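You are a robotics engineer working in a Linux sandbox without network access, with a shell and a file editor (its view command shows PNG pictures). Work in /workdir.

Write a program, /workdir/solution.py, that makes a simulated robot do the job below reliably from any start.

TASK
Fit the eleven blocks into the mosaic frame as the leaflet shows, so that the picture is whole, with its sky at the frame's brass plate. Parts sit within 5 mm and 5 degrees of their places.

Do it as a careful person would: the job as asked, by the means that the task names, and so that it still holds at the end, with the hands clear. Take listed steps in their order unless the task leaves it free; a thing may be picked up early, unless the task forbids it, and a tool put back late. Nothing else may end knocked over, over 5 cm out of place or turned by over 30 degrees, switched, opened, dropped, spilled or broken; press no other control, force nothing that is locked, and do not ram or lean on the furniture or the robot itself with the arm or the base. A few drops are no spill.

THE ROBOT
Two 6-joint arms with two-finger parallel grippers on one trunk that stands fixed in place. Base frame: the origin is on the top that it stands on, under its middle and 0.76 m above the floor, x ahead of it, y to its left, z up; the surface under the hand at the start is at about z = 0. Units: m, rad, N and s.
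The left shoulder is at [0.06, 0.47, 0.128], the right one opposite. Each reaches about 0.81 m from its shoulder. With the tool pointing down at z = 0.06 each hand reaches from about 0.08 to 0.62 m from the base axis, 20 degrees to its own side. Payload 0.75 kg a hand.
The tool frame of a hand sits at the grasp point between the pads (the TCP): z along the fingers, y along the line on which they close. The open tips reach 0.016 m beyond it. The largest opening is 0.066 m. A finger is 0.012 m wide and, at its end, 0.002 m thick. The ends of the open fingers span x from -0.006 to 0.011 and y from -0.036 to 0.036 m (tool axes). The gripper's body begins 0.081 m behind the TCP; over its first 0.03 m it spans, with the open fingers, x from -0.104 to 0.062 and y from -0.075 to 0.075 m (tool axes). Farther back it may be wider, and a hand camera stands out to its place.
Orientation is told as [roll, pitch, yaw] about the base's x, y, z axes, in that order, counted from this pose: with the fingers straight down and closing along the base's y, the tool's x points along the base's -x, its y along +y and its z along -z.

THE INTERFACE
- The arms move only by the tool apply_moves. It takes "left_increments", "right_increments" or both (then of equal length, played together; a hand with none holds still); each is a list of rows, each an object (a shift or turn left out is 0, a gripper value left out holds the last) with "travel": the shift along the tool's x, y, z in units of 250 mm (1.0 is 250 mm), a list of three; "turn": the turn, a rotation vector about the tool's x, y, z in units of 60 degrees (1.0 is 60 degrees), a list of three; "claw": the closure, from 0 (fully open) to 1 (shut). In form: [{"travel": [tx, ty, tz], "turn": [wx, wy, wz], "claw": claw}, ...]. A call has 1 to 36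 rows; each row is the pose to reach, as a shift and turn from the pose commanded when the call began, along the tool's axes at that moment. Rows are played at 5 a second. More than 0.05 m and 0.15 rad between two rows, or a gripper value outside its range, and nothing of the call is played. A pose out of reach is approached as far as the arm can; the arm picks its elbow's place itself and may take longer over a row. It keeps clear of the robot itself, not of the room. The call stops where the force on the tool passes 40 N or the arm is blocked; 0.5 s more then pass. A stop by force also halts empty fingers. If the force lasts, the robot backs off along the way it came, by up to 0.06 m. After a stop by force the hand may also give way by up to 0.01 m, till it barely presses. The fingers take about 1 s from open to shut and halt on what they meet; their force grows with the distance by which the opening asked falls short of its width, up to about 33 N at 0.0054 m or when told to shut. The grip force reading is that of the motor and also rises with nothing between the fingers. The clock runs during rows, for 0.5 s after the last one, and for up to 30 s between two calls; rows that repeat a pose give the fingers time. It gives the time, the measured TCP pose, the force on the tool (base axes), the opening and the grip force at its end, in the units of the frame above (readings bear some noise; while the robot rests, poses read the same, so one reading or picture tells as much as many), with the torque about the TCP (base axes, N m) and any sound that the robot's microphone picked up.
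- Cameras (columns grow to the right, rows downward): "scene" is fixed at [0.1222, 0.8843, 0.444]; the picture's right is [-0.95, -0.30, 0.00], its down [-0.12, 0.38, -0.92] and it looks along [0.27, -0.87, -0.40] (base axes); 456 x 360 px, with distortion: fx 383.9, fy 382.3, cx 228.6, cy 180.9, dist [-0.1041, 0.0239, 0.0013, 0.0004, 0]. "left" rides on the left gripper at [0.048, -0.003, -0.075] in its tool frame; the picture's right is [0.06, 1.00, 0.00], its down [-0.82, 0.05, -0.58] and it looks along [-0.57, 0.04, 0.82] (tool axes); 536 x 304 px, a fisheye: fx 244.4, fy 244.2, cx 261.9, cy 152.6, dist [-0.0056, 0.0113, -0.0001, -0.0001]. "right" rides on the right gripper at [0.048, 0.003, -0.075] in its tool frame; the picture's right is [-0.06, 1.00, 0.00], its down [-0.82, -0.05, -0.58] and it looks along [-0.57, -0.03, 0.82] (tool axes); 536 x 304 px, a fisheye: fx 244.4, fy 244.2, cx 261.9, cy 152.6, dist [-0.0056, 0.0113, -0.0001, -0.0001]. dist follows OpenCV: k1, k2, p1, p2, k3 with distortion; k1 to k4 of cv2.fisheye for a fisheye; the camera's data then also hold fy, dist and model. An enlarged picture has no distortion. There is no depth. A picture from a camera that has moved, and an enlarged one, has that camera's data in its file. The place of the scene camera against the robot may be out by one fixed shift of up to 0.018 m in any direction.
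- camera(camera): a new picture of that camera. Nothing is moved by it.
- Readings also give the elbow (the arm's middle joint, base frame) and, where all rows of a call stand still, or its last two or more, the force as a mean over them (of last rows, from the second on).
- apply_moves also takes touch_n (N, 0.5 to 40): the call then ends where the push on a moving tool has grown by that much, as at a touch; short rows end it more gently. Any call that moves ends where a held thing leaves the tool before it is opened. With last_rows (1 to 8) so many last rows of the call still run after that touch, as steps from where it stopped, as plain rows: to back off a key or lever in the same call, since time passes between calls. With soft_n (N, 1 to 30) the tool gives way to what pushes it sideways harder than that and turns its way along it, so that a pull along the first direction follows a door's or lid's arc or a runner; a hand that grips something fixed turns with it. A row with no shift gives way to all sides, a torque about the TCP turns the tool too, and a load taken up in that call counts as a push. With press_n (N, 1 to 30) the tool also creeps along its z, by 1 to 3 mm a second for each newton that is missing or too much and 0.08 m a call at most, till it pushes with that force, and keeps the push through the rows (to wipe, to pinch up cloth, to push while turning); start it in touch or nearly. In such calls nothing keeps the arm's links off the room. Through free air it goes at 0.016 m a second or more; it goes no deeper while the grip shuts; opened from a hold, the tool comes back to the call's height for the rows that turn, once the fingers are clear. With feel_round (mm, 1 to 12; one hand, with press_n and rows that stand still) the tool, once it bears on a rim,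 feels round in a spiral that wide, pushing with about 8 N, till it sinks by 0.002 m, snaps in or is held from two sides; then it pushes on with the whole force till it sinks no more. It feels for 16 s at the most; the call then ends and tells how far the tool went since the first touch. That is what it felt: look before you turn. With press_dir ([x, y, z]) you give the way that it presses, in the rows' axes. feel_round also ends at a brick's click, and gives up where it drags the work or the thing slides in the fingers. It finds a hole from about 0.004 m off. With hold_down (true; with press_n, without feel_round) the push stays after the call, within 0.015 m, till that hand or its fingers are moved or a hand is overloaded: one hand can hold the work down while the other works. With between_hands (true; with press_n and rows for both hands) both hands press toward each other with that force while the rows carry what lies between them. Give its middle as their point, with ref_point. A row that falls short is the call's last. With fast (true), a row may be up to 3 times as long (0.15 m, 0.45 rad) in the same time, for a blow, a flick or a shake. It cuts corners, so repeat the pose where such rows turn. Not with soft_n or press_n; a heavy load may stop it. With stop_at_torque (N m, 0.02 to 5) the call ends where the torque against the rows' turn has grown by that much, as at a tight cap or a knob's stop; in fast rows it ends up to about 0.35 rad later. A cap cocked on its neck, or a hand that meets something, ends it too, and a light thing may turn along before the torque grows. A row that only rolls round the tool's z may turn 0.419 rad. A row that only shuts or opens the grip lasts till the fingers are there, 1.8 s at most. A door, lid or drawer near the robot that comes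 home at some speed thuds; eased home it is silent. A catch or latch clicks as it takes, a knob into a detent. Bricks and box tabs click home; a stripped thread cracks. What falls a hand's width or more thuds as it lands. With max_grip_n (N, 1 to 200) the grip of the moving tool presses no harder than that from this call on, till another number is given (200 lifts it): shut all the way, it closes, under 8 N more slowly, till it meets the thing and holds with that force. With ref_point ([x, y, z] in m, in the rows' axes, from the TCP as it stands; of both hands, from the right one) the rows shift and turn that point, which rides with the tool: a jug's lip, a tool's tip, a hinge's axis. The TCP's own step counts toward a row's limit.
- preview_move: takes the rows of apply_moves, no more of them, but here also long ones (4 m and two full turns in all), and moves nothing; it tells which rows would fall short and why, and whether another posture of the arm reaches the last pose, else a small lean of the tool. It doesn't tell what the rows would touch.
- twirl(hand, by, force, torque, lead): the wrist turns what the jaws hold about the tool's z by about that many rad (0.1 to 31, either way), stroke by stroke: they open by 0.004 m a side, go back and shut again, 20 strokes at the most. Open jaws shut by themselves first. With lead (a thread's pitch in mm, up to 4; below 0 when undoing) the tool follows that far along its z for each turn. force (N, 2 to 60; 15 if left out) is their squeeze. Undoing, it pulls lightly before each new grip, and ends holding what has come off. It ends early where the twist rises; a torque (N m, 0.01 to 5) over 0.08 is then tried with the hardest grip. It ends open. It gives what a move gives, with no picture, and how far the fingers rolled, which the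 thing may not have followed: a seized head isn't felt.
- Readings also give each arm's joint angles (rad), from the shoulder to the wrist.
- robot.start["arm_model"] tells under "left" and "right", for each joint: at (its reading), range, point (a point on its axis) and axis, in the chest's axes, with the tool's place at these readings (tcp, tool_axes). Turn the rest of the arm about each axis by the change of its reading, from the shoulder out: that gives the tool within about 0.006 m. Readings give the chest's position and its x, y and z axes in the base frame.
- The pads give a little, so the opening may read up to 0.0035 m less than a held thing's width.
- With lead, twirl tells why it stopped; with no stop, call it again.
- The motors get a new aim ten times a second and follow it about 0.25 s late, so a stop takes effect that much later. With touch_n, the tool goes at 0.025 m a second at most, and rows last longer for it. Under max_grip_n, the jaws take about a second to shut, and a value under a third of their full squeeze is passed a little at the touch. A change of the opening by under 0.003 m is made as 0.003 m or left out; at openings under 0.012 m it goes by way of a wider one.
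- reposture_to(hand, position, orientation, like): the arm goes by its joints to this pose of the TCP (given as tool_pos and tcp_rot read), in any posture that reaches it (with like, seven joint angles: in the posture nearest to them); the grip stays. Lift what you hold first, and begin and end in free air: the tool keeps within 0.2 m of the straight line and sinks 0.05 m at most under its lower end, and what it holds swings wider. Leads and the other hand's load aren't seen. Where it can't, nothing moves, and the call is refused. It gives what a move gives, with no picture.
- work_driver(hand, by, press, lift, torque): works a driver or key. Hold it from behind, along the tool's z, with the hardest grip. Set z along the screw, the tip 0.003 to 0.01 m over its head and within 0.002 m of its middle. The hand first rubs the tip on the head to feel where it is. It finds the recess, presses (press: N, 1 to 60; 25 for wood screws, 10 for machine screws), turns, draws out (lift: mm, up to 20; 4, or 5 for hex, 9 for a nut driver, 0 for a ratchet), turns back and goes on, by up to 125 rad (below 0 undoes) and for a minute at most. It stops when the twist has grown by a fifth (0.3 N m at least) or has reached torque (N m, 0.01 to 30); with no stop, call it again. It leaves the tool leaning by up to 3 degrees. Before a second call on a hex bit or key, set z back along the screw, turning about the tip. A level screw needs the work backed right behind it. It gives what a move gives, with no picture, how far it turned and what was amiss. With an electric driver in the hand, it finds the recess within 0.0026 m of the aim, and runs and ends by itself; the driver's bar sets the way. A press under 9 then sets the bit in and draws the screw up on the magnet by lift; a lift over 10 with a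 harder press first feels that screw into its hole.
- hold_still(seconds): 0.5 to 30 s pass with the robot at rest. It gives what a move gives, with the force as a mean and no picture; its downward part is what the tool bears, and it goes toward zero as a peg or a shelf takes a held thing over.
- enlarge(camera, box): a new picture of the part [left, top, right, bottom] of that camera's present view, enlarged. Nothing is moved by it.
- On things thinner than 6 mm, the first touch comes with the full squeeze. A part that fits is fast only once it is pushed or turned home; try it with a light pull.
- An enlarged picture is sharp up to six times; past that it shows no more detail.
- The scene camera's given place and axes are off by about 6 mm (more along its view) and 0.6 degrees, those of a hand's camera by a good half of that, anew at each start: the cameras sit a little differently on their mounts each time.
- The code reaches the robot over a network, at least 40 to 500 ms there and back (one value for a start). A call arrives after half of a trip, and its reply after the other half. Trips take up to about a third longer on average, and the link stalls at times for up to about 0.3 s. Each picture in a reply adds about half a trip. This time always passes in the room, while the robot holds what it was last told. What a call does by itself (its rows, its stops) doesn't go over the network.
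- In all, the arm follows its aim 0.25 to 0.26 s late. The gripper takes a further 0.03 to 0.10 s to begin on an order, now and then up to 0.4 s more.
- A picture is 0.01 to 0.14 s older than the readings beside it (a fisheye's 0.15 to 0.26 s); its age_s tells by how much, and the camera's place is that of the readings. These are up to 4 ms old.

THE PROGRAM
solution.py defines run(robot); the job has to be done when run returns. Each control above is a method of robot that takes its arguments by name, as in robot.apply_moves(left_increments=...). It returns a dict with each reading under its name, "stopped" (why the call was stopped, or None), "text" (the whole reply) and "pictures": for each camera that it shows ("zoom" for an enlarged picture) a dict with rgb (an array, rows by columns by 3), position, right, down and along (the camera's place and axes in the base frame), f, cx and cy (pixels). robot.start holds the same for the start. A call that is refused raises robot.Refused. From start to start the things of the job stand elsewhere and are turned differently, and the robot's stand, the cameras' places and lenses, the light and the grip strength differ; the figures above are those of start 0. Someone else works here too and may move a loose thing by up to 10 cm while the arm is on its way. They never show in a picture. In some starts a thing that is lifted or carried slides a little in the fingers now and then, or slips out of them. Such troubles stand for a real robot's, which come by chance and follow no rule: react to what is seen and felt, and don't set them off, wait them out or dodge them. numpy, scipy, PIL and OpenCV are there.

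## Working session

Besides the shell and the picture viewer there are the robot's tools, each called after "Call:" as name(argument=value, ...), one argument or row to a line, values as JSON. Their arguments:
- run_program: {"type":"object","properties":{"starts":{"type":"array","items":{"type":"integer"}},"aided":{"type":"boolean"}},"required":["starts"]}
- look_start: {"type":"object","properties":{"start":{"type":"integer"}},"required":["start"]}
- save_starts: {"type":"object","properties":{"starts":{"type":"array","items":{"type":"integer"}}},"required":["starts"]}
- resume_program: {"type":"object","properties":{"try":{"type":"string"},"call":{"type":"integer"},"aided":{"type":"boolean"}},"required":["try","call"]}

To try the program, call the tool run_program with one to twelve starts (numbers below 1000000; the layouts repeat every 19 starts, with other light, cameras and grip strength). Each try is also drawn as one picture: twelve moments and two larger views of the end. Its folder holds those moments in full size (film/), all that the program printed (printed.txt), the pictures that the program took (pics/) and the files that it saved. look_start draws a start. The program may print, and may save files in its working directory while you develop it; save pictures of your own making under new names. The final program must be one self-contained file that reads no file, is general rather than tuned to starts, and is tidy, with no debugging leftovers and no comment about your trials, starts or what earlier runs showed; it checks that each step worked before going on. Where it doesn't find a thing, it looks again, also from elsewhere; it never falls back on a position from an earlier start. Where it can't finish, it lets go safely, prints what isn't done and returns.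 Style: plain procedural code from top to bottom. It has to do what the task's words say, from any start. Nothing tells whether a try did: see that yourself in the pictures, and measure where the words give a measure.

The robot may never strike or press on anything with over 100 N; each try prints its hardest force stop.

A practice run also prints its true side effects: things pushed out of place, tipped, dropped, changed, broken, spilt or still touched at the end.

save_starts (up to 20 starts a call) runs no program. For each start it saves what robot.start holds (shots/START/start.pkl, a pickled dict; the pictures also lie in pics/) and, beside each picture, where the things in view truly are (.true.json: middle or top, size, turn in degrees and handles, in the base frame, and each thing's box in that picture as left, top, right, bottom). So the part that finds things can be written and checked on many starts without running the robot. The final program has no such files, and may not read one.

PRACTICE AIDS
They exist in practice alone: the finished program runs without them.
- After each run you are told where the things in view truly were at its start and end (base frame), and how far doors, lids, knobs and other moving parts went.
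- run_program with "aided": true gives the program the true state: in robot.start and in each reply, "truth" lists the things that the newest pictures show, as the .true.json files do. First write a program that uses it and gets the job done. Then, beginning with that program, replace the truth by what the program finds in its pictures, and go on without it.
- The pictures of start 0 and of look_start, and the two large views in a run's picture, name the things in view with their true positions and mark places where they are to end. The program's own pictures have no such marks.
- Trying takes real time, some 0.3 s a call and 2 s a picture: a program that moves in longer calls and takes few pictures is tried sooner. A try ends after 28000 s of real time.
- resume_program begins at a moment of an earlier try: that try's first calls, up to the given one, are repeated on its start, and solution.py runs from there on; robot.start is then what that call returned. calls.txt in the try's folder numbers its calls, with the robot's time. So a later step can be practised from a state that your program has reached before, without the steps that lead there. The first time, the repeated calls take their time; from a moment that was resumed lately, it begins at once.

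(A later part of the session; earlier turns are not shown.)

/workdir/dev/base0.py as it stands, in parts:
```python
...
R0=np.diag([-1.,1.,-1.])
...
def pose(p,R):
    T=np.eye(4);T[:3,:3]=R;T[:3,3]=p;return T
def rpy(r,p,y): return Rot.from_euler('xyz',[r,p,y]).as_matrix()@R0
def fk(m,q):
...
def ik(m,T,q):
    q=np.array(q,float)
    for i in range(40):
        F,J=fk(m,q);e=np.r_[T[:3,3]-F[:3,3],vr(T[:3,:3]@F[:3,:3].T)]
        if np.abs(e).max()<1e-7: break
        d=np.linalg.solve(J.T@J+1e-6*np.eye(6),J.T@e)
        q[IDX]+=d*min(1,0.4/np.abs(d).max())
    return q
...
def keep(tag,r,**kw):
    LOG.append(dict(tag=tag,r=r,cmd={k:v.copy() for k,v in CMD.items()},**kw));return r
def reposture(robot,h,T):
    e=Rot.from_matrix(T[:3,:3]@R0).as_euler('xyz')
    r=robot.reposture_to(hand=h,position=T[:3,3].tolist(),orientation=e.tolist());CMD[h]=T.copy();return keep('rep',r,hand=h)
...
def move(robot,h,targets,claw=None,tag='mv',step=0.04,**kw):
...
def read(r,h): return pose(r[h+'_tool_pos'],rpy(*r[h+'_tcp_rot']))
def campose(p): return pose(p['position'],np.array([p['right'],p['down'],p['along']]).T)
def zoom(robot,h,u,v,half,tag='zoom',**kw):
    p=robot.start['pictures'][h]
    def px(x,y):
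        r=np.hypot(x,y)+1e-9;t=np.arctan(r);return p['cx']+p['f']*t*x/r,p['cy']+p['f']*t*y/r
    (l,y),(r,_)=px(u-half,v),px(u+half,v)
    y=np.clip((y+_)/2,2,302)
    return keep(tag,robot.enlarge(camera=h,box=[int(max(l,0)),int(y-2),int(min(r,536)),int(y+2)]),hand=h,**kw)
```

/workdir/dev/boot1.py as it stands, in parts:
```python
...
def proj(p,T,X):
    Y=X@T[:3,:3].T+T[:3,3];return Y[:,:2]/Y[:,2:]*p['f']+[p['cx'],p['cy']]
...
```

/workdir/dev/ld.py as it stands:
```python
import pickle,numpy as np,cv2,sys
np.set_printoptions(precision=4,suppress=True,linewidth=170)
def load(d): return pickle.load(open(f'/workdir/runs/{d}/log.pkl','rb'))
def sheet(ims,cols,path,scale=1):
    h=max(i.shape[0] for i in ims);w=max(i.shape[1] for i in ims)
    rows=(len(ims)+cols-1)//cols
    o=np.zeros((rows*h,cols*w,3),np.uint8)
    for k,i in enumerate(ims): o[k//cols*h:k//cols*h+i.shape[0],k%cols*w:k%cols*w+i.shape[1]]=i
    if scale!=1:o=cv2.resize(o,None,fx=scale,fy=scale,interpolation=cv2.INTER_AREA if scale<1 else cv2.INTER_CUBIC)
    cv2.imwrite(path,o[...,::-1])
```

View /workdir/v/a.png

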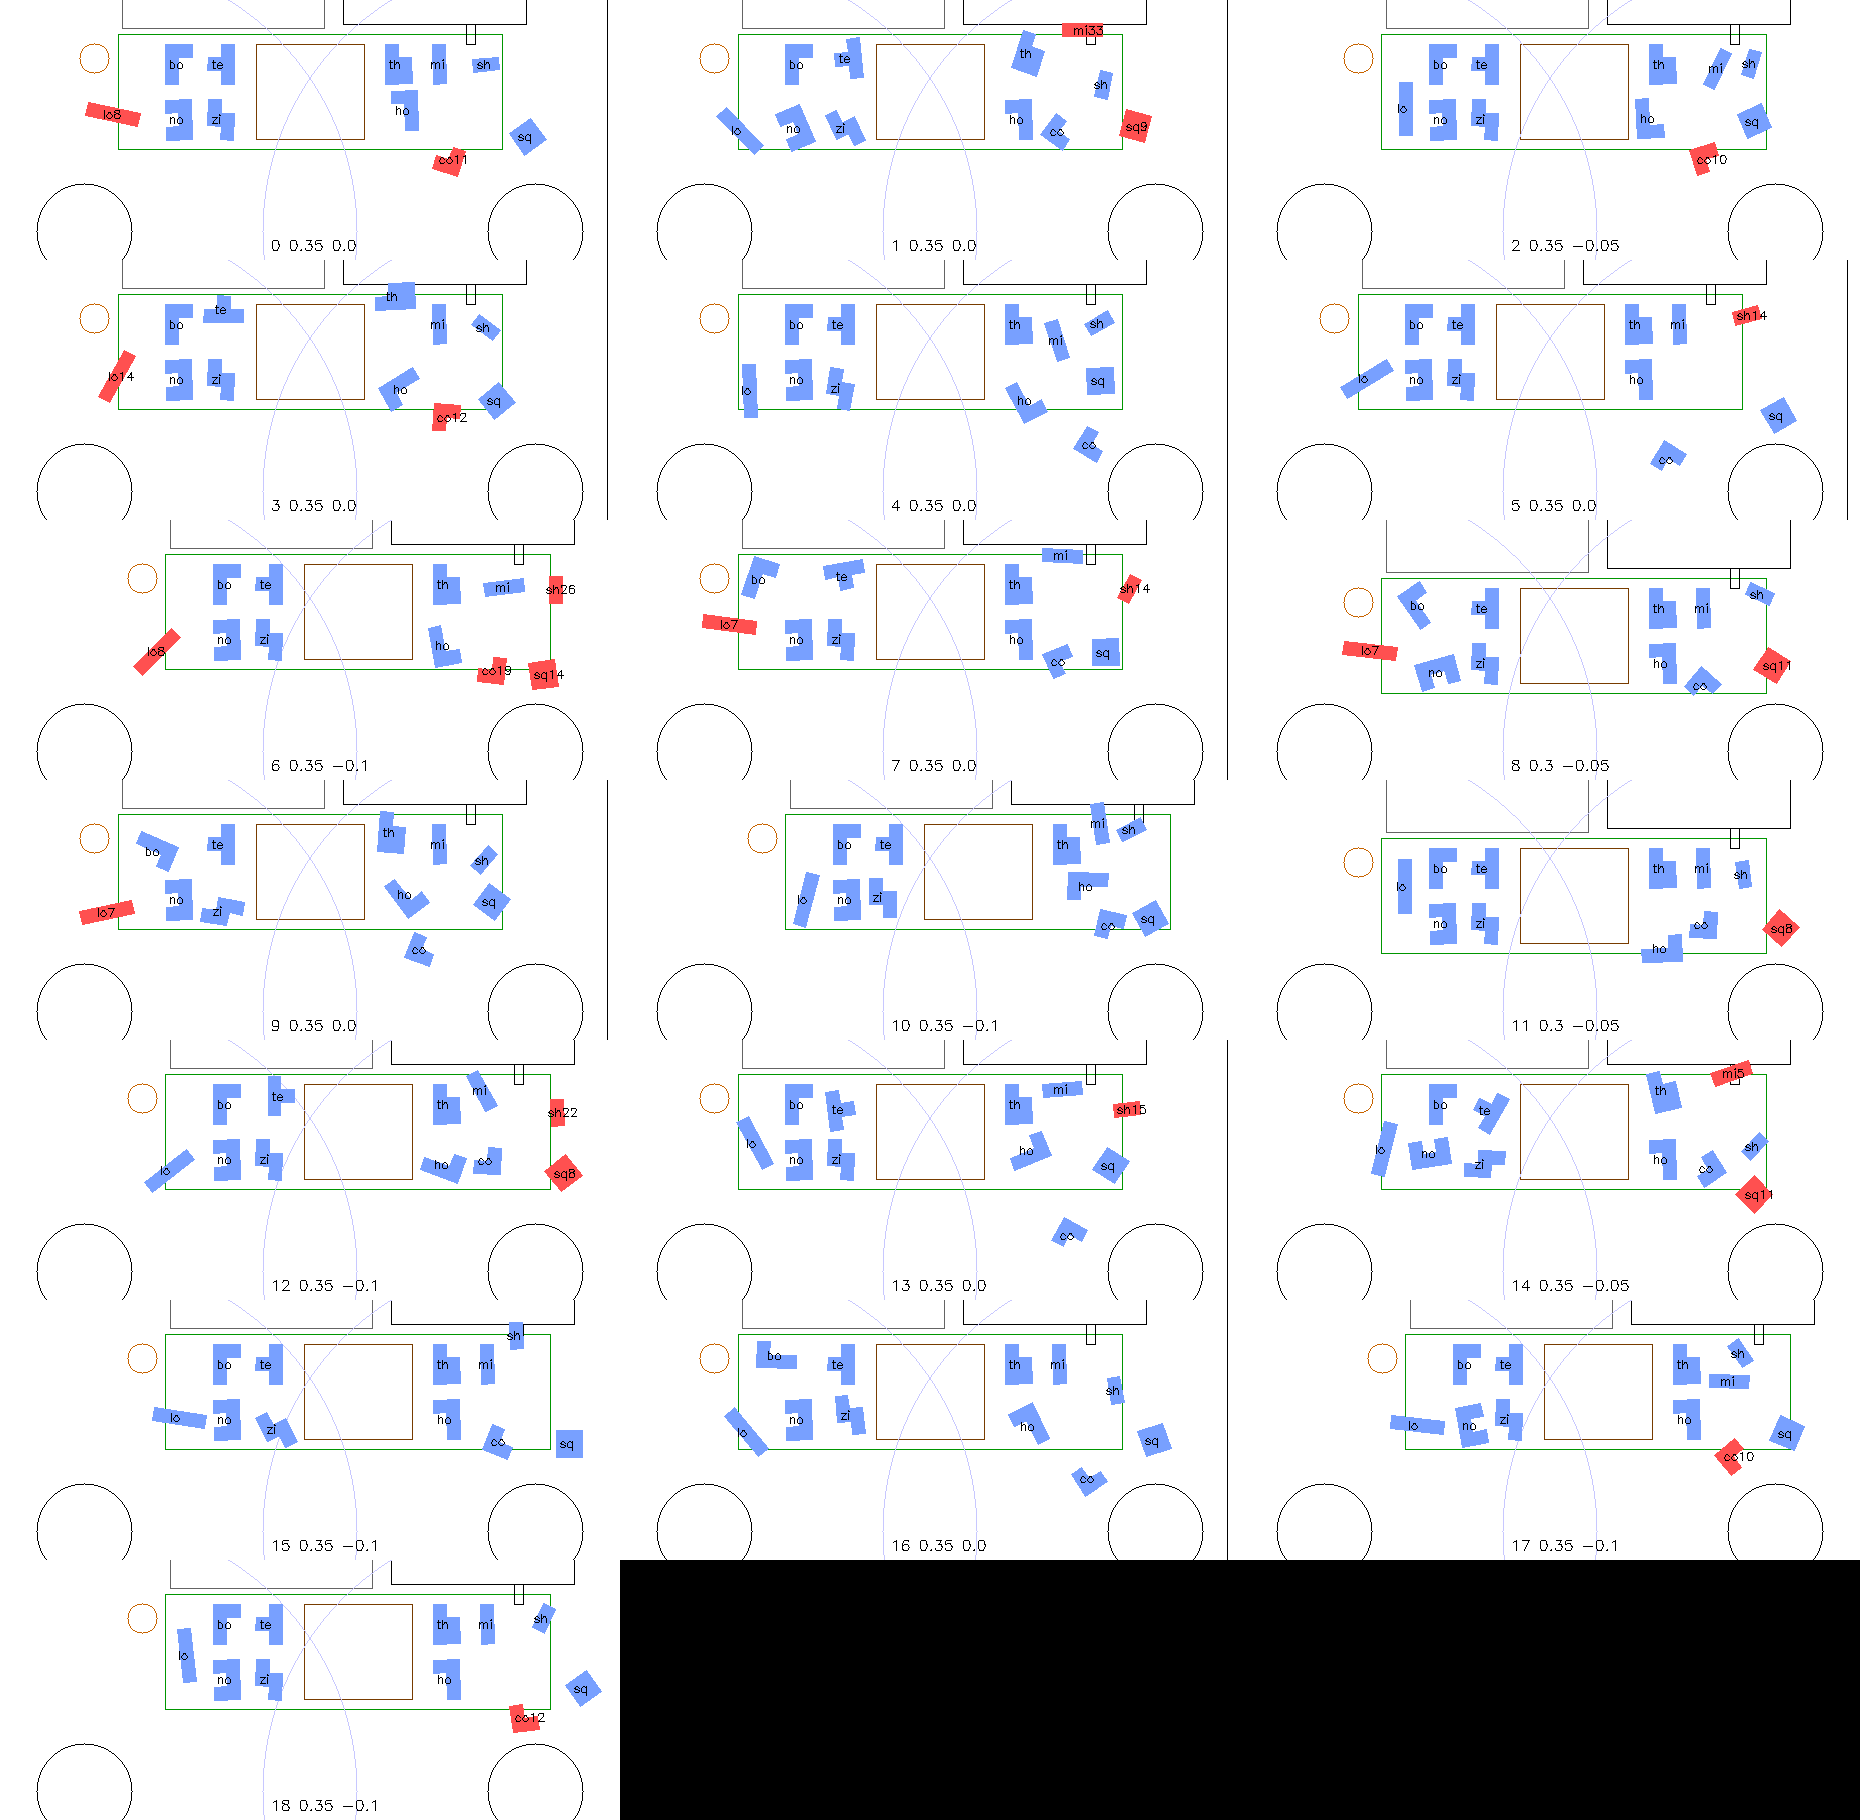

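```bash
cd /workdir/dev; cat > collect4.py <<'E'
def run(robot):
    s=robot.start
    keep('start',s)
    tr={t['name']:t for t in s['truth']}
    fx,fy=tr['mosaic frame']['centre'][:2]
    for h,sg in (('left',1),('right',-1)): reposture(robot,h,pose([0.28,sg*0.28,0.22],R0))
    def look(h,T,u,v,half,name):
        move(robot,h,[T,T,T,T]);zoom(robot,h,u,v,half,name=name)
    for h,sg in (('right',-1),('left',1)):
        look(h,pose([0.27,fy+sg*0.29,0.22],R0),0,-0.6,0.85,'near')
        look(h,pose([0.30,fy+sg*0.29,0.20],rpy(0,-0.45,0)),0,-0.55,0.8,'far')
        look(h,pose([fx-0.06,sg*0.05+fy*.5,0.18],rpy(-sg*0.2,-0.2,0)),0,-0.55,0.8,'frame')
        look(h,pose([fx-0.06,sg*0.05+fy*.5,0.14],rpy(0,0,-sg*1.2)),0,-0.45,0.9,'frame')
        look(h,pose([fx-0.09,sg*0.05+fy*.5,0.14],rpy(0,0,sg*1.2)),0,-0.45,0.9,'frame')
        look(h,pose([0.22,sg*0.12,0.15],rpy(0,0,-sg*1.8)),0,-0.3,1.0,'pole')
        look(h,pose([0.28,fy+sg*0.22,0.12],rpy(0,-0.6,0)),0,-0.2,1.0,'box')
        look(h,pose([0.30,fy+sg*0.22,0.14],rpy(sg*0.4,-0.3,sg*0.9)),0,-0.2,1.0,'box')
        move(robot,h,[pose([0.28,sg*0.28,0.22],R0)])
    if abs(tr['middling mosaic block']['centre'][0]-0.479)<0.002:
        h='left'
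        for o in ([0,0,0],[0,0,.8],[0,0,1.5],[0,0,2.2],[0,0,0],[0,0,-.8],[0,0,-1.5],[0,0,-2.3],[0,0,-3.0]):
            T=pose([0.32,0.36,0.2],rpy(*o));r=move(robot,h,[T,T,T,T]);p=s['pictures']['scene']
            x=(np.linalg.inv(campose(p))@T@[0,0,-0.11,1])[:3];u,v=x[:2]/x[2]*p['f']+[p['cx'],p['cy']]
            keep('zoom',robot.enlarge(camera='scene',box=[int(max(u-110,0)),int(max(v-110,0)),int(u+110),int(v+110)]),hand=h,name='hand',tool=read(r,h))
    pickle.dump(LOG,open('log.pkl','wb'))
E
cat base0.py collect4.py > ../solution.py; python3 -c "
from base0 import *
import pickle
s=pickle.load(open('../shots/1/start.pkl','rb'))
for h,sg in (('right',-1),('left',1)):
  m=s['arm_model'][h]
  if sg==1:print(m)
  for fx,fy in ((.35,0),(.35,-.1),(.3,-.05)):
   for T in [pose([0.28,sg*0.28,0.22],R0),pose([0.27,fy+sg*0.29,0.22],R0),pose([0.30,fy+sg*0.29,0.20],rpy(0,-0.45,0)),pose([fx-0.06,sg*0.05+fy*.5,0.18],rpy(-sg*0.2,-0.2,0)),pose([0.22,sg*0.12,0.15],rpy(0,0,-sg*1.8)),pose([0.28,fy+sg*0.22,0.12],rpy(0,-0.6,0)),pose([0.30,fy+sg*0.22,0.14],rpy(sg*0.4,-0.3,sg*0.9))]:
    q=ik(m,T,m['at']);print(h,fy,q.round(2),np.abs(fk(m,q)[0]-T).max().round(4),T[:3,2].round(2))
"
```

```text
right 0 [ 0.71 -0.23  0.    1.84  0.    1.52  0.71] 0.0 [ 0.  0. -1.]
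right 0 [ 0.71 -0.27  0.    1.89  0.    1.53  0.71] 0.0 [ 0.  0. -1.]
right 0 [ 0.87 -0.39  0.    2.12 -0.37  1.13  0.98] 0.0 [ 0.43  0.   -0.9 ]
right 0 [ 1.11  0.23  0.    1.45 -0.09  1.19  1.11] 0.0 [ 0.19  0.2  -0.96]
right 0 [ 1.14  0.11  0.    1.69 -0.    1.34 -0.66] 0.0 [ 0.  0. -1.]
right 0 [ 1.17 -0.16  0.    2.25 -0.71  0.92  1.57] 0.0 [ 0.56  0.   -0.83]
right 0 [ 0.91  0.3   0.    1.55 -0.18  1.76  1.87] 0.0 [-0.14 -0.46 -0.88]
right -0.1 [ 0.71 -0.23  0.    1.84  0.    1.52  0.71] 0.0 [ 0.  0. -1.]
right -0.1 [ 0.36 -0.44  0.    2.03  0.    1.56  0.36] 0.0 [ 0.  0. -1.]
right -0.1 [ 0.48 -0.62  0.    2.28 -0.23  1.09  0.55] 0.0 [ 0.43  0.   -0.9 ]
right -0.1 [ 1.05  0.09  0.    1.65 -0.08  1.13  1.05] 0.0 [ 0.19  0.2  -0.96]
right -0.1 [ 1.14  0.11  0.    1.69 -0.    1.34 -0.66] 0.0 [ 0.  0. -1.]
right -0.1 [ 0.95 -0.47  0.    2.52 -0.67  0.84  1.34] 0.0 [ 0.56  0.   -0.83]
right -0.1 [ 0.73  0.07  0.    1.87 -0.25  1.63  1.73] 0.0 [-0.14 -0.46 -0.88]
right -0.05 [ 0.71 -0.23  0.    1.84  0.    1.52  0.71] 0.0 [ 0.  0. -1.]
right -0.05 [ 0.55 -0.37  0.    1.97  0.    1.54  0.55] 0.0 [ 0.  0. -1.]
right -0.05 [ 0.7  -0.52  0.    2.22 -0.32  1.11  0.8 ] 0.0 [ 0.43  0.   -0.9 ]
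right -0.05 [ 1.19  0.09  0.    1.65 -0.12  1.15  1.21] 0.0 [ 0.19  0.2  -0.96]
right -0.05 [ 1.14  0.11  0.    1.69 -0.    1.34 -0.66] 0.0 [ 0.  0. -1.]
right -0.05 [ 1.08 -0.31  0.    2.39 -0.7   0.88  1.49] 0.0 [ 0.56  0.   -0.83]
right -0.05 [ 0.83  0.18  0.    1.72 -0.21  1.69  1.81] 0.0 [-0.14 -0.46 -0.88]
{'at': [0.7299, 0.2056, 0.0, 1.32575, -0.00035, 1.62647, 0.72553], 'range': [[-3.05433, 3.05433], [-1.81514, 1.22173], [0.0, 0.0], [0.03491, 3.10669], [-3.05433, 3.05433], [-1.8326, 2.19911], [-3.05433, 3.05433]], 'point': [[0.06, 0.47, -0.048], [0.06, 0.47, 0.0], [0.06, 0.47, 0.0], [0.1491, 0.3903, 0.2816], [0.298, 0.257, 0.2895], [0.3725, 0.1904, 0.2934], [0.3712, 0.1916, 0.1887]], 'axis': [[0.0, 0.0, -1.0], [0.6668, 0.7452, 0.0], [0.0, 0.0, 0.0], [0.6668, 0.7452, 0.0], [-0.7446, 0.6663, -0.0395], [0.6668, 0.7452, 0.0004], [0.0118, -0.0111, 0.9999]], 'slides': [False, False, False, False, False, False, False], 'tcp': [0.3702, 0.1926, 0.0937], 'tool_axes': [[-0.9999, 0.0035, 0.0111], [0.0036, 0.9999, 0.0111], [-0.011, 0.0111, -0.9999]]}
left 0 [ 0.71 -0.23  0.    1.84  0.    1.52  0.71] 0.0 [ 0.  0. -1.]
left 0 [ 0.71 -0.27  0.    1.89  0.    1.53  0.71] 0.0 [ 0.  0. -1.]
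left 0 [ 0.87 -0.39  0.    2.12 -0.37  1.13  0.98] 0.0 [ 0.43  0.   -0.9 ]
left 0 [ 1.11  0.23  0.    1.45 -0.09  1.19  1.11] 0.0 [ 0.19 -0.2  -0.96]
left 0 [ 1.14  0.11  0.    1.69 -0.    1.34 -0.66] 0.0 [ 0.  0. -1.]
left 0 [ 1.17 -0.16  0.    2.25 -0.71  0.92  1.57] 0.0 [ 0.56  0.   -0.83]
left 0 [ 0.91  0.3   0.    1.55 -0.18  1.76  1.87] 0.0 [-0.14  0.46 -0.88]
left -0.1 [ 0.71 -0.23  0.    1.84  0.    1.52  0.71] 0.0 [ 0.  0. -1.]
left -0.1 [ 0.93 -0.03  0.    1.64  0.    1.54  0.93] 0.0 [ 0.  0. -1.]
left -0.1 [ 1.07 -0.12  0.    1.87 -0.42  1.2   1.19] 0.0 [ 0.43  0.   -0.9 ]
left -0.1 [ 1.15  0.4   0.    1.21 -0.1   1.28  1.15] 0.0 [ 0.19 -0.2  -0.96]
left -0.1 [ 1.14  0.11  0.    1.69 -0.    1.34 -0.66] 0.0 [ 0.  0. -1.]
left -0.1 [ 1.27  0.13  0.    1.9  -0.68  1.03  1.61] 0.0 [ 0.56  0.   -0.83]
left -0.1 [ 1.03  0.59  0.    1.07 -0.13  1.96  1.97] 0.0 [-0.14  0.46 -0.88]
left -0.05 [ 0.71 -0.23  0.    1.84  0.    1.52  0.71] 0.0 [ 0.  0. -1.]
left -0.05 [ 0.83 -0.16  0.    1.77  0.    1.52  0.83] 0.0 [ 0.  0. -1.]
left -0.05 [ 0.98 -0.26  0.    2.01 -0.4   1.16  1.1 ] 0.0 [ 0.43  0.   -0.9 ]
left -0.05 [ 1.24  0.25  0.    1.43 -0.13  1.21  1.24] 0.0 [ 0.19 -0.2  -0.96]
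left -0.05 [ 1.14  0.11  0.    1.69 -0.    1.34 -0.66] 0.0 [ 0.  0. -1.]
left -0.05 [ 1.23 -0.01  0.    2.09 -0.7   0.97  1.6 ] 0.0 [ 0.56  0.   -0.83]
left -0.05 [ 0.97  0.43  0.    1.34 -0.15  1.84  1.93] 0.0 [-0.14  0.46 -0.88]
```

```bash
cd /workdir/dev; sed -i 's/pose(\[0.30,fy+sg\*0.29,0.20\],rpy(0,-0.45,0))/pose([0.32,fy+sg*0.24,0.20],rpy(sg*0.2,-0.4,0))/; s/rpy(0,0,-sg\*1.8)/rpy(0,0,-sg*2.2)/' collect4.py; cat base0.py collect4.py > ../solution.py
```

```text
(no output)
```

Call:
run_program(
  starts=[1,3,6,8,12,14],
  aided=true,
)

```text
start 1: the program ran to its end; ended at 71 s after 58 calls; force stops 0; side effects: none; picture: runs/008_start1/film.png
truly, at the start (base frame, m): square mosaic block middle [0.279, -0.428, 0.015], turned 165.0 degrees; short mosaic block middle [0.365, -0.362, 0.019], turned -102.0 degrees; middling mosaic block middle [0.479, -0.317, 0.015], turned 0.0 degrees; corner mosaic block middle [0.267, -0.269, 0.019], turned -126.0 degrees; hook mosaic block middle [0.292, -0.185, 0.019], turned -89.0 degrees; tee mosaic block middle [0.419, 0.17, 0.019], turned 95.0 degrees; notched mosaic block middle [0.275, 0.28, 0.019], turned -67.0 degrees; thick mosaic block middle [0.431, -0.208, 0.019], turned 72.0 degrees; long mosaic block middle [0.269, 0.395, 0.019], turned 45.0 degrees; zigzag mosaic block middle [0.275, 0.176, 0.019], turned -65.0 degrees; boot mosaic block middle [0.408, 0.273, 0.019], turned 90.0 degrees; drying box door middle [0.501, -0.226, 0.127], turned to -0.0 degrees (shut 0.0, open 110.0); mosaic leaflet middle [0.555, 0.18, 0.143], turned -90.0 degrees; drying box knob middle [0.494, -0.404, 0.08], turned to -35.0 degrees (shut -35.0, open 35.0); mosaic frame middle [0.35,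 0.0, 0.021], turned -90.0 degrees; mosaic work board middle [0.35, 0.0, 0.008], turned -90.0 degrees
truly, at the end (base frame, m): square mosaic block middle [0.279, -0.428, 0.015], turned 165.0 degrees; short mosaic block middle [0.365, -0.362, 0.019], turned -102.0 degrees; middling mosaic block middle [0.479, -0.317, 0.015], turned 0.0 degrees; corner mosaic block middle [0.267, -0.269, 0.019], turned -126.0 degrees; hook mosaic block middle [0.292, -0.185, 0.019], turned -89.0 degrees; tee mosaic block middle [0.419, 0.17, 0.019], turned 95.0 degrees; notched mosaic block middle [0.275, 0.28, 0.019], turned -67.0 degrees; thick mosaic block middle [0.431, -0.208, 0.019], turned 72.0 degrees; long mosaic block middle [0.269, 0.395, 0.019], turned 45.0 degrees; zigzag mosaic block middle [0.275, 0.176, 0.019], turned -65.0 degrees; boot mosaic block middle [0.408, 0.273, 0.019], turned 90.0 degrees; mosaic frame middle [0.35, 0.0, 0.021], turned -90.0 degrees; mosaic work board middle [0.35, 0.0, 0.008], turned -90.0 degrees; drying box door middle [0.501, -0.226, 0.127], turned to -0.0 degrees (shut 0.0, open 110.0); mosaic leaflet middle [0.555, 0.18, 0.143], turned -90.0 degrees; drying box knob middle [0.494, -0.404, 0.08], turned to -35.0 degrees (shut -35.0, open 35.0)
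truly, parts that move: drying box door turns from 0 (shut) to 110 (open) degrees: -0 at the start, -0 to -0 on the way, -0 at the end; drying box knob turns from -35 (shut) to 35 (open) degrees: -35 at the start, -35 to -35 on the way, -35 at the end

start 3: the program ran to its end; ended at 50 s after 40 calls; force stops 0; side effects: none; picture: runs/008_start3/film.png
truly, at the start (base frame, m): square mosaic block middle [0.248, -0.389, 0.019], turned -141.0 degrees; short mosaic block middle [0.401, -0.366, 0.019], turned 142.0 degrees; middling mosaic block middle [0.408, -0.27, 0.019], turned 92.0 degrees; corner mosaic block middle [0.213, -0.285, 0.015], turned 176.0 degrees; hook mosaic block middle [0.272, -0.192, 0.019], turned 31.0 degrees; tee mosaic block middle [0.439, 0.179, 0.019], turned -1.0 degrees; notched mosaic block middle [0.292, 0.273, 0.019], turned -88.0 degrees; thick mosaic block middle [0.466, -0.178, 0.019], turned -178.0 degrees; long mosaic block middle [0.299, 0.402, 0.019], turned -30.0 degrees; zigzag mosaic block middle [0.292, 0.185, 0.019], turned -92.0 degrees; boot mosaic block middle [0.408, 0.273, 0.019], turned 90.0 degrees; drying box door middle [0.501, -0.226, 0.127], turned to -0.0 degrees (shut 0.0, open 110.0); mosaic frame middle [0.35, 0.0, 0.021], turned -90.0 degrees; mosaic work board middle [0.35, 0.0, 0.008], turned -90.0 degrees; mosaic leaflet middle [0.555, 0.18, 0.143], turned -90.0 degrees; paint cup middle [0.42, 0.45, 0.03], turned -90.0 degrees
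truly, at the end (base frame, m): square mosaic block middle [0.248, -0.389, 0.019], turned -141.0 degrees; short mosaic block middle [0.401, -0.366, 0.019], turned 142.0 degrees; middling mosaic block middle [0.408, -0.27, 0.019], turned 92.0 degrees; corner mosaic block middle [0.213, -0.285, 0.015], turned 176.0 degrees; hook mosaic block middle [0.272, -0.192, 0.019], turned 31.0 degrees; tee mosaic block middle [0.439, 0.179, 0.019], turned -1.0 degrees; notched mosaic block middle [0.292, 0.273, 0.019], turned -88.0 degrees; thick mosaic block middle [0.466, -0.178, 0.019], turned -178.0 degrees; long mosaic block middle [0.299, 0.402, 0.019], turned -30.0 degrees; zigzag mosaic block middle [0.292, 0.185, 0.019], turned -92.0 degrees; boot mosaic block middle [0.408, 0.273, 0.019], turned 90.0 degrees; mosaic frame middle [0.35, 0.0, 0.021], turned -90.0 degrees; mosaic work board middle [0.35, 0.0, 0.008], turned -90.0 degrees; drying box door middle [0.501, -0.226, 0.127], turned to -0.0 degrees (shut 0.0, open 110.0); mosaic leaflet middle [0.555, 0.18, 0.143], turned -90.0 degrees; paint cup middle [0.42, 0.45, 0.03], turned -90.0 degrees
truly, parts that move: drying box door turns from 0 (shut) to 110 (open) degrees: -0 at the start, -0 to -0 on the way, -0 at the end; drying box knob turns from -35 (shut) to 35 (open) degrees: -35 at the start, -35 to -35 on the way, -35 at the end

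start 6: the program ran to its end; ended at 66 s after 40 calls; force stops 0; side effects: none; picture: runs/008_start6/film.png
truly, at the start (base frame, m): square mosaic block middle [0.219, -0.487, 0.017], turned -172.0 degrees; short mosaic block middle [0.396, -0.512, 0.014], turned 91.0 degrees; middling mosaic block middle [0.401, -0.405, 0.019], turned 7.0 degrees; corner mosaic block middle [0.229, -0.379, 0.019], turned -8.0 degrees; hook mosaic block middle [0.281, -0.281, 0.019], turned 101.0 degrees; tee mosaic block middle [0.408, 0.085, 0.019], turned 89.0 degrees; notched mosaic block middle [0.292, 0.173, 0.019], turned -88.0 degrees; thick mosaic block middle [0.408, -0.285, 0.019], turned 91.0 degrees; long mosaic block middle [0.267, 0.319, 0.016], turned 135.0 degrees; zigzag mosaic block middle [0.292, 0.085, 0.019], turned -92.0 degrees; boot mosaic block middle [0.408, 0.173, 0.019], turned 90.0 degrees; mosaic leaflet middle [0.555, 0.08, 0.143], turned -90.0 degrees; mosaic frame middle [0.35, -0.1, 0.021], turned -90.0 degrees; mosaic work board middle [0.35, -0.1, 0.008], turned -90.0 degrees; drying box door middle [0.501, -0.326, 0.127], turned to 0.0 degrees (shut 0.0, open 110.0); paint cup middle [0.42, 0.35, 0.03], turned -90.0 degrees
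truly, at the end (base frame, m): square mosaic block middle [0.219, -0.487, 0.017], turned -172.0 degrees; middling mosaic block middle [0.401, -0.405, 0.019], turned 7.0 degrees; corner mosaic block middle [0.229, -0.379, 0.019], turned -8.0 degrees; hook mosaic block middle [0.281, -0.281, 0.019], turned 101.0 degrees; tee mosaic block middle [0.408, 0.085, 0.019], turned 89.0 degrees; notched mosaic block middle [0.292, 0.173, 0.019], turned -88.0 degrees; thick mosaic block middle [0.408, -0.285, 0.019], turned 91.0 degrees; long mosaic block middle [0.267, 0.319, 0.016], turned 135.0 degrees; zigzag mosaic block middle [0.292, 0.085, 0.019], turned -92.0 degrees; boot mosaic block middle [0.408, 0.173, 0.019], turned 90.0 degrees; mosaic frame middle [0.35, -0.1, 0.021], turned -90.0 degrees; mosaic work board middle [0.35, -0.1, 0.008], turned -90.0 degrees; drying box door middle [0.501, -0.326, 0.127], turned to 0.0 degrees (shut 0.0, open 110.0); mosaic leaflet middle [0.555, 0.08, 0.143], turned -90.0 degrees; paint cup middle [0.42, 0.35, 0.03], turned -90.0 degrees; drying box knob middle [0.494, -0.504, 0.08], turned to -35.0 degrees (shut -35.0, open 35.0)
truly, parts that move: drying box door turns from 0 (shut) to 110 (open) degrees: 0 at the start, 0 to 0 on the way, 0 at the end; drying box knob turns from -35 (shut) to 35 (open) degrees: -35 at the start, -35 to -35 on the way, -35 at the end

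start 8: the program ran to its end; ended at 53 s after 40 calls; force stops 0; side effects: none; picture: runs/008_start8/film.png
truly, at the start (base frame, m): square mosaic block middle [0.239, -0.463, 0.017], turned 147.0 degrees; short mosaic block middle [0.387, -0.437, 0.019], turned 156.0 degrees; middling mosaic block middle [0.358, -0.32, 0.019], turned 92.0 degrees; corner mosaic block middle [0.197, -0.318, 0.019], turned 139.0 degrees; hook mosaic block middle [0.242, -0.235, 0.019], turned -89.0 degrees; tee mosaic block middle [0.358, 0.135, 0.019], turned 89.0 degrees; notched mosaic block middle [0.223, 0.234, 0.019], turned 16.0 degrees; thick mosaic block middle [0.358, -0.235, 0.019], turned 91.0 degrees; long mosaic block middle [0.269, 0.375, 0.016], turned 84.0 degrees; zigzag mosaic block middle [0.242, 0.135, 0.019], turned -92.0 degrees; boot mosaic block middle [0.363, 0.271, 0.019], turned 124.0 degrees; drying box door middle [0.451, -0.276, 0.127], turned to 0.0 degrees (shut 0.0, open 110.0); mosaic leaflet middle [0.505, 0.13, 0.143], turned -90.0 degrees; mosaic frame middle [0.3, -0.05, 0.021], turned -90.0 degrees; mosaic work board middle [0.3, -0.05, 0.008], turned -90.0 degrees; press screw middle [0.67, 0.119, 0.203], turned to 0.0 degrees (shut 0.0, open 1620.0)
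truly, at the end (base frame, m): square mosaic block middle [0.239, -0.463, 0.017], turned 147.0 degrees; short mosaic block middle [0.387, -0.437, 0.019], turned 156.0 degrees; middling mosaic block middle [0.358, -0.32, 0.019], turned 92.0 degrees; corner mosaic block middle [0.197, -0.318, 0.019], turned 139.0 degrees; hook mosaic block middle [0.242, -0.235, 0.019], turned -89.0 degrees; tee mosaic block middle [0.358, 0.135, 0.019], turned 89.0 degrees; notched mosaic block middle [0.223, 0.234, 0.019], turned 16.0 degrees; thick mosaic block middle [0.358, -0.235, 0.019], turned 91.0 degrees; long mosaic block middle [0.269, 0.375, 0.016], turned 84.0 degrees; zigzag mosaic block middle [0.242, 0.135, 0.019], turned -92.0 degrees; boot mosaic block middle [0.363, 0.271, 0.019], turned 124.0 degrees; mosaic frame middle [0.3, -0.05, 0.021], turned -90.0 degrees; mosaic work board middle [0.3, -0.05, 0.008], turned -90.0 degrees; drying box door middle [0.451, -0.276, 0.127], turned to 0.0 degrees (shut 0.0, open 110.0); mosaic leaflet middle [0.505, 0.13, 0.143], turned -90.0 degrees; paint cup middle [0.37, 0.4, 0.03], turned -90.0 degrees
truly, parts that move: drying box door turns from 0 (shut) to 110 (open) degrees: 0 at the start, 0 to 0 on the way, 0 at the end; press screw turns from 0 (shut) to 1620 (open) degrees: 0 at the start, 0 to 0 on the way, 0 at the end; drying box knob turns from -35 (shut) to 35 (open) degrees: -35 at the start, -35 to -35 on the way, -35 at the end

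start 12: the program ran to its end; ended at 47 s after 40 calls; force stops 0; side effects: none; picture: runs/008_start12/film.png
truly, at the start (base frame, m): square mosaic block middle [0.264, -0.528, 0.015], turned -141.0 degrees; short mosaic block middle [0.39, -0.515, 0.014], turned 92.0 degrees; middling mosaic block middle [0.436, -0.358, 0.019], turned -61.0 degrees; corner mosaic block middle [0.29, -0.37, 0.019], turned -2.0 degrees; hook mosaic block middle [0.283, -0.278, 0.019], turned 159.0 degrees; tee mosaic block middle [0.425, 0.06, 0.019], turned -90.0 degrees; notched mosaic block middle [0.292, 0.173, 0.019], turned -88.0 degrees; thick mosaic block middle [0.408, -0.285, 0.019], turned 91.0 degrees; long mosaic block middle [0.269, 0.293, 0.019], turned -52.0 degrees; zigzag mosaic block middle [0.292, 0.085, 0.019], turned -92.0 degrees; boot mosaic block middle [0.408, 0.173, 0.019], turned 90.0 degrees; mosaic leaflet middle [0.555, 0.08, 0.143], turned -90.0 degrees; mosaic frame middle [0.35, -0.1, 0.021], turned -90.0 degrees; mosaic work board middle [0.35, -0.1, 0.008], turned -90.0 degrees; drying box door middle [0.501, -0.326, 0.127], turned to 0.0 degrees (shut 0.0, open 110.0); paint cup middle [0.42, 0.35, 0.03], turned -90.0 degrees
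truly, at the end (base frame, m): square mosaic block middle [0.264, -0.528, 0.015], turned -141.0 degrees; short mosaic block middle [0.39, -0.515, 0.014], turned 92.0 degrees; middling mosaic block middle [0.436, -0.358, 0.019], turned -61.0 degrees; corner mosaic block middle [0.29, -0.37, 0.019], turned -2.0 degrees; hook mosaic block middle [0.283, -0.278, 0.019], turned 159.0 degrees; tee mosaic block middle [0.425, 0.06, 0.019], turned -90.0 degrees; notched mosaic block middle [0.292, 0.173, 0.019], turned -88.0 degrees; thick mosaic block middle [0.408, -0.285, 0.019], turned 91.0 degrees; long mosaic block middle [0.269, 0.293, 0.019], turned -52.0 degrees; zigzag mosaic block middle [0.292, 0.085, 0.019], turned -92.0 degrees; boot mosaic block middle [0.408, 0.173, 0.019], turned 90.0 degrees; mosaic frame middle [0.35, -0.1, 0.021], turned -90.0 degrees; mosaic work board middle [0.35, -0.1, 0.008], turned -90.0 degrees; drying box door middle [0.501, -0.326, 0.127], turned to 0.0 degrees (shut 0.0, open 110.0); mosaic leaflet middle [0.555, 0.08, 0.143], turned -90.0 degrees; paint cup middle [0.42, 0.35, 0.03], turned -90.0 degrees
truly, parts that move: drying box door turns from 0 (shut) to 110 (open) degrees: 0 at the start, 0 to 0 on the way, 0 at the end; drying box knob turns from -35 (shut) to 35 (open) degrees: -35 at the start, -35 to -35 on the way, -35 at the end

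start 14: the program ran to its end; ended at 50 s after 40 calls; force stops 0; side effects: none; picture: runs/008_start14/film.png
truly, at the start (base frame, m): square mosaic block middle [0.22, -0.425, 0.017], turned 45.0 degrees; short mosaic block middle [0.319, -0.427, 0.019], turned 46.0 degrees; middling mosaic block middle [0.472, -0.379, 0.019], turned -161.0 degrees; corner mosaic block middle [0.273, -0.33, 0.019], turned 33.0 degrees; hook mosaic block middle [0.292, -0.235, 0.019], turned -89.0 degrees; tee mosaic block middle [0.395, 0.129, 0.019], turned 61.0 degrees; notched mosaic block middle [0.305, 0.25, 0.019], turned -171.0 degrees; thick mosaic block middle [0.436, -0.238, 0.019], turned 103.0 degrees; long mosaic block middle [0.314, 0.345, 0.019], turned 166.0 degrees; zigzag mosaic block middle [0.283, 0.136, 0.019], turned -2.0 degrees; boot mosaic block middle [0.408, 0.223, 0.019], turned 90.0 degrees; drying box door middle [0.501, -0.276, 0.127], turned to -0.0 degrees (shut 0.0, open 110.0); mosaic leaflet middle [0.555, 0.13, 0.143], turned -90.0 degrees; mosaic frame middle [0.35, -0.05, 0.021], turned -90.0 degrees; mosaic work board middle [0.35, -0.05, 0.008], turned -90.0 degrees; paint cup middle [0.42, 0.4, 0.03], turned -90.0 degrees
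truly, at the end (base frame, m): square mosaic block middle [0.22, -0.425, 0.017], turned 45.0 degrees; short mosaic block middle [0.319, -0.427, 0.019], turned 46.0 degrees; middling mosaic block middle [0.472, -0.379, 0.019], turned -161.0 degrees; corner mosaic block middle [0.273, -0.33, 0.019], turned 33.0 degrees; hook mosaic block middle [0.292, -0.235, 0.019], turned -89.0 degrees; tee mosaic block middle [0.395, 0.129, 0.019], turned 61.0 degrees; notched mosaic block middle [0.305, 0.25, 0.019], turned -171.0 degrees; thick mosaic block middle [0.436, -0.238, 0.019], turned 103.0 degrees; long mosaic block middle [0.314, 0.345, 0.019], turned 166.0 degrees; zigzag mosaic block middle [0.283, 0.136, 0.019], turned -2.0 degrees; boot mosaic block middle [0.408, 0.223, 0.019], turned 90.0 degrees; mosaic frame middle [0.35, -0.05, 0.021], turned -90.0 degrees; mosaic work board middle [0.35, -0.05, 0.008], turned -90.0 degrees; drying box door middle [0.501, -0.276, 0.127], turned to -0.0 degrees (shut 0.0, open 110.0); mosaic leaflet middle [0.555, 0.13, 0.143], turned -90.0 degrees; paint cup middle [0.42, 0.4, 0.03], turned -90.0 degrees
truly, parts that move: drying box door turns from 0 (shut) to 110 (open) degrees: -0 at the start, -0 to -0 on the way, -0 at the end; drying box knob turns from -35 (shut) to 35 (open) degrees: -35 at the start, -35 to -35 on the way, -35 at the end
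```

```bash
cd /workdir/dev; python3 -c "
from boot1 import *
L=load('008_start1');ims=[]
for e in L:
  if e.get('name')=='hand':
    p=e['r']['pictures']['zoom'];v=p['rgb'].copy();v=np.uint8(255*(v/255.)**.6);T=np.linalg.inv(campose(p))@e['tool']
    for z in (-.081,-.111):
      cv2.polylines(v,[np.int32(proj(p,T,np.array([[-.104,-.075,z],[.062,-.075,z],[.062,.075,z],[-.104,.075,z]])))],True,(255,0,0),1)
    cv2.polylines(v,[np.int32(proj(p,T,np.array([[0.03,0,0],[0,0,0],[0,0,-.2]])))],False,(0,255,0),1)
    ims.append(v)
print(ims[0].shape);sheet(ims,3,'../v/a.png',1.2)
"
```

```text
(360, 456, 3)
```

View /workdir/v/a.png

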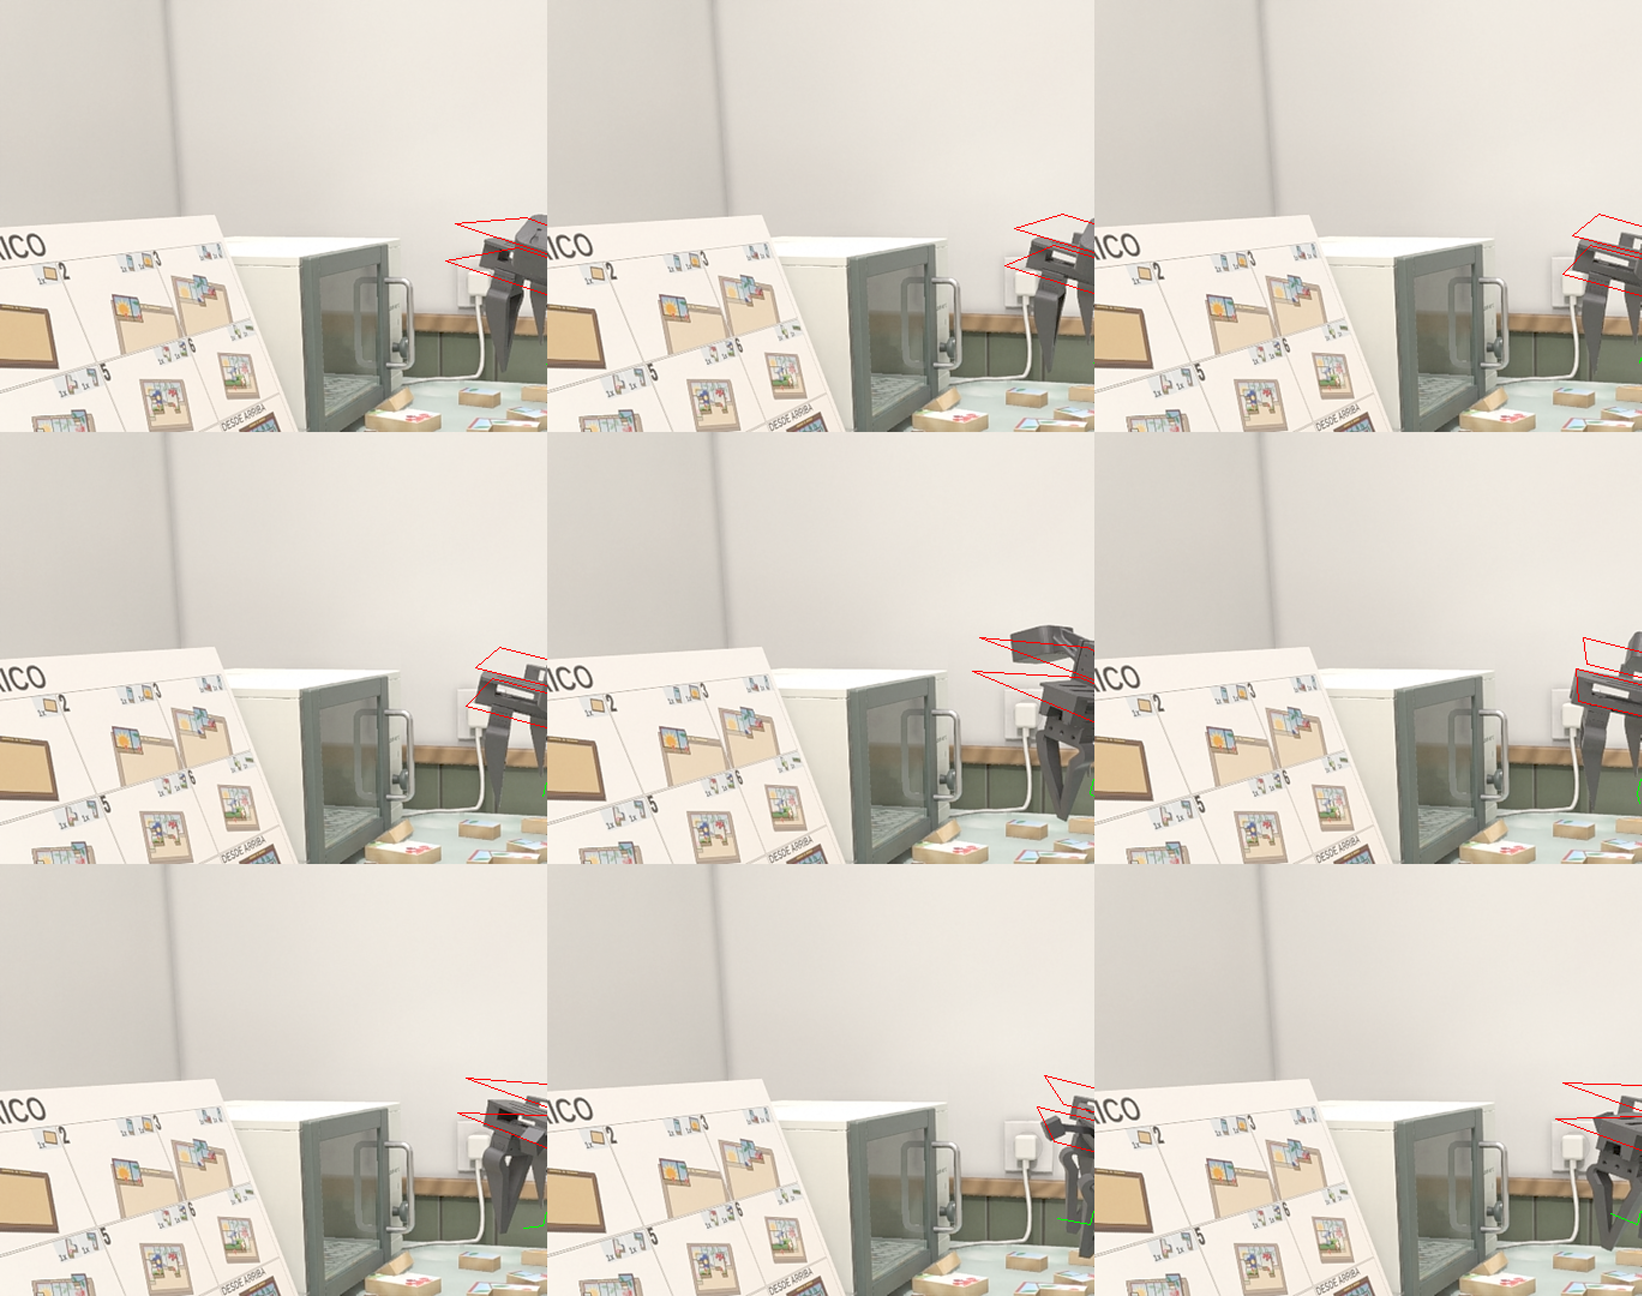

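```bash
cd /workdir/dev; cat > collect5.py <<'E'
def run(robot):
    s=robot.start
    keep('start',s)
    h='left';reposture(robot,h,pose([0.30,0.33,0.17],R0))
    for o,c in (([0,0,0],0),([0,0,.35],1),([0,0,1.1],0),([0,0,1.9],0),([0,0,1.9],1),([0,0,0],0),([0,0,-1.2],0),([0,0,-2.0],0),([0,0,-2.8],0)):
        T=pose([0.30,0.33,0.17],rpy(*o));r=move(robot,h,[T,T,T,T,T],claw=c);p=s['pictures']['scene']
        x=(np.linalg.inv(campose(p))@T@[0,0,-0.10,1])[:3];u,v=x[:2]/x[2]*p['f']+[p['cx'],p['cy']]
        keep('zoom',robot.enlarge(camera='scene',box=[int(max(u-110,0)),int(max(v-90,0)),int(u+110),int(v+90)]),hand=h,name='hand',tool=read(r,h))
    pickle.dump(LOG,open('log.pkl','wb'))
E
cat base0.py collect5.py > ../solution.py; python3 -c "
from boot1 import *
ims=[]
for s in (1,8):
  L=load(f'008_start{s}')
  ims+=[e['r']['pictures']['zoom']['rgb'] for e in L if e['tag']=='zoom' and e['name']!='hand'][:8] if s==1 else [e['r']['pictures']['zoom']['rgb'] for e in L if e['tag']=='zoom'][8:]
sheet(ims,4,'../v/a.png',.85)
"
```

```text
(no output)
```

Call:
run_program(
  starts=[0],
  aided=true,
)

```text
start 0: the program ran to its end; ended at 28 s after 19 calls; force stops 0; side effects: none; picture: runs/009_start0/film.png
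truly, at the start (base frame, m): square mosaic block middle [0.257, -0.454, 0.01], turned -144.0 degrees; short mosaic block middle [0.407, -0.367, 0.019], turned -175.0 degrees; middling mosaic block middle [0.408, -0.27, 0.019], turned 92.0 degrees; corner mosaic block middle [0.209, -0.289, 0.015], turned -18.0 degrees; hook mosaic block middle [0.311, -0.197, 0.019], turned -89.0 degrees; tee mosaic block middle [0.408, 0.185, 0.019], turned 89.0 degrees; notched mosaic block middle [0.292, 0.273, 0.019], turned -88.0 degrees; thick mosaic block middle [0.408, -0.185, 0.019], turned 91.0 degrees; long mosaic block middle [0.303, 0.411, 0.018], turned 78.0 degrees; zigzag mosaic block middle [0.292, 0.185, 0.019], turned -92.0 degrees; boot mosaic block middle [0.408, 0.273, 0.019], turned 90.0 degrees; drying box door middle [0.501, -0.226, 0.127], turned to 0.0 degrees (shut 0.0, open 110.0); mosaic leaflet middle [0.555, 0.18, 0.143], turned -90.0 degrees; mosaic frame middle [0.35, 0.0, 0.021], turned -90.0 degrees; mosaic work board middle [0.35, 0.0, 0.008], turned -90.0 degrees; paint cup middle [0.42, 0.45, 0.03], turned -90.0 degrees
truly, at the end (base frame, m): square mosaic block middle [0.257, -0.454, 0.01], turned -144.0 degrees; short mosaic block middle [0.407, -0.367, 0.019], turned -175.0 degrees; middling mosaic block middle [0.408, -0.27, 0.019], turned 92.0 degrees; corner mosaic block middle [0.209, -0.289, 0.015], turned -18.0 degrees; hook mosaic block middle [0.311, -0.197, 0.019], turned -89.0 degrees; tee mosaic block middle [0.408, 0.185, 0.019], turned 89.0 degrees; notched mosaic block middle [0.292, 0.273, 0.019], turned -88.0 degrees; thick mosaic block middle [0.408, -0.185, 0.019], turned 91.0 degrees; long mosaic block middle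 [0.303, 0.411, 0.018], turned 78.0 degrees; zigzag mosaic block middle [0.292, 0.185, 0.019], turned -92.0 degrees; boot mosaic block middle [0.408, 0.273, 0.019], turned 90.0 degrees; drying box door middle [0.501, -0.226, 0.127], turned to 0.0 degrees (shut 0.0, open 110.0); paint cup middle [0.42, 0.45, 0.03], turned -90.0 degrees; mosaic frame middle [0.35, 0.0, 0.021], turned -90.0 degrees; mosaic work board middle [0.35, 0.0, 0.008], turned -90.0 degrees; mosaic leaflet middle [0.555, 0.18, 0.143], turned -90.0 degrees
truly, parts that move: drying box door turns from 0 (shut) to 110 (open) degrees: 0 at the start, 0 to 0 on the way, 0 at the end
```

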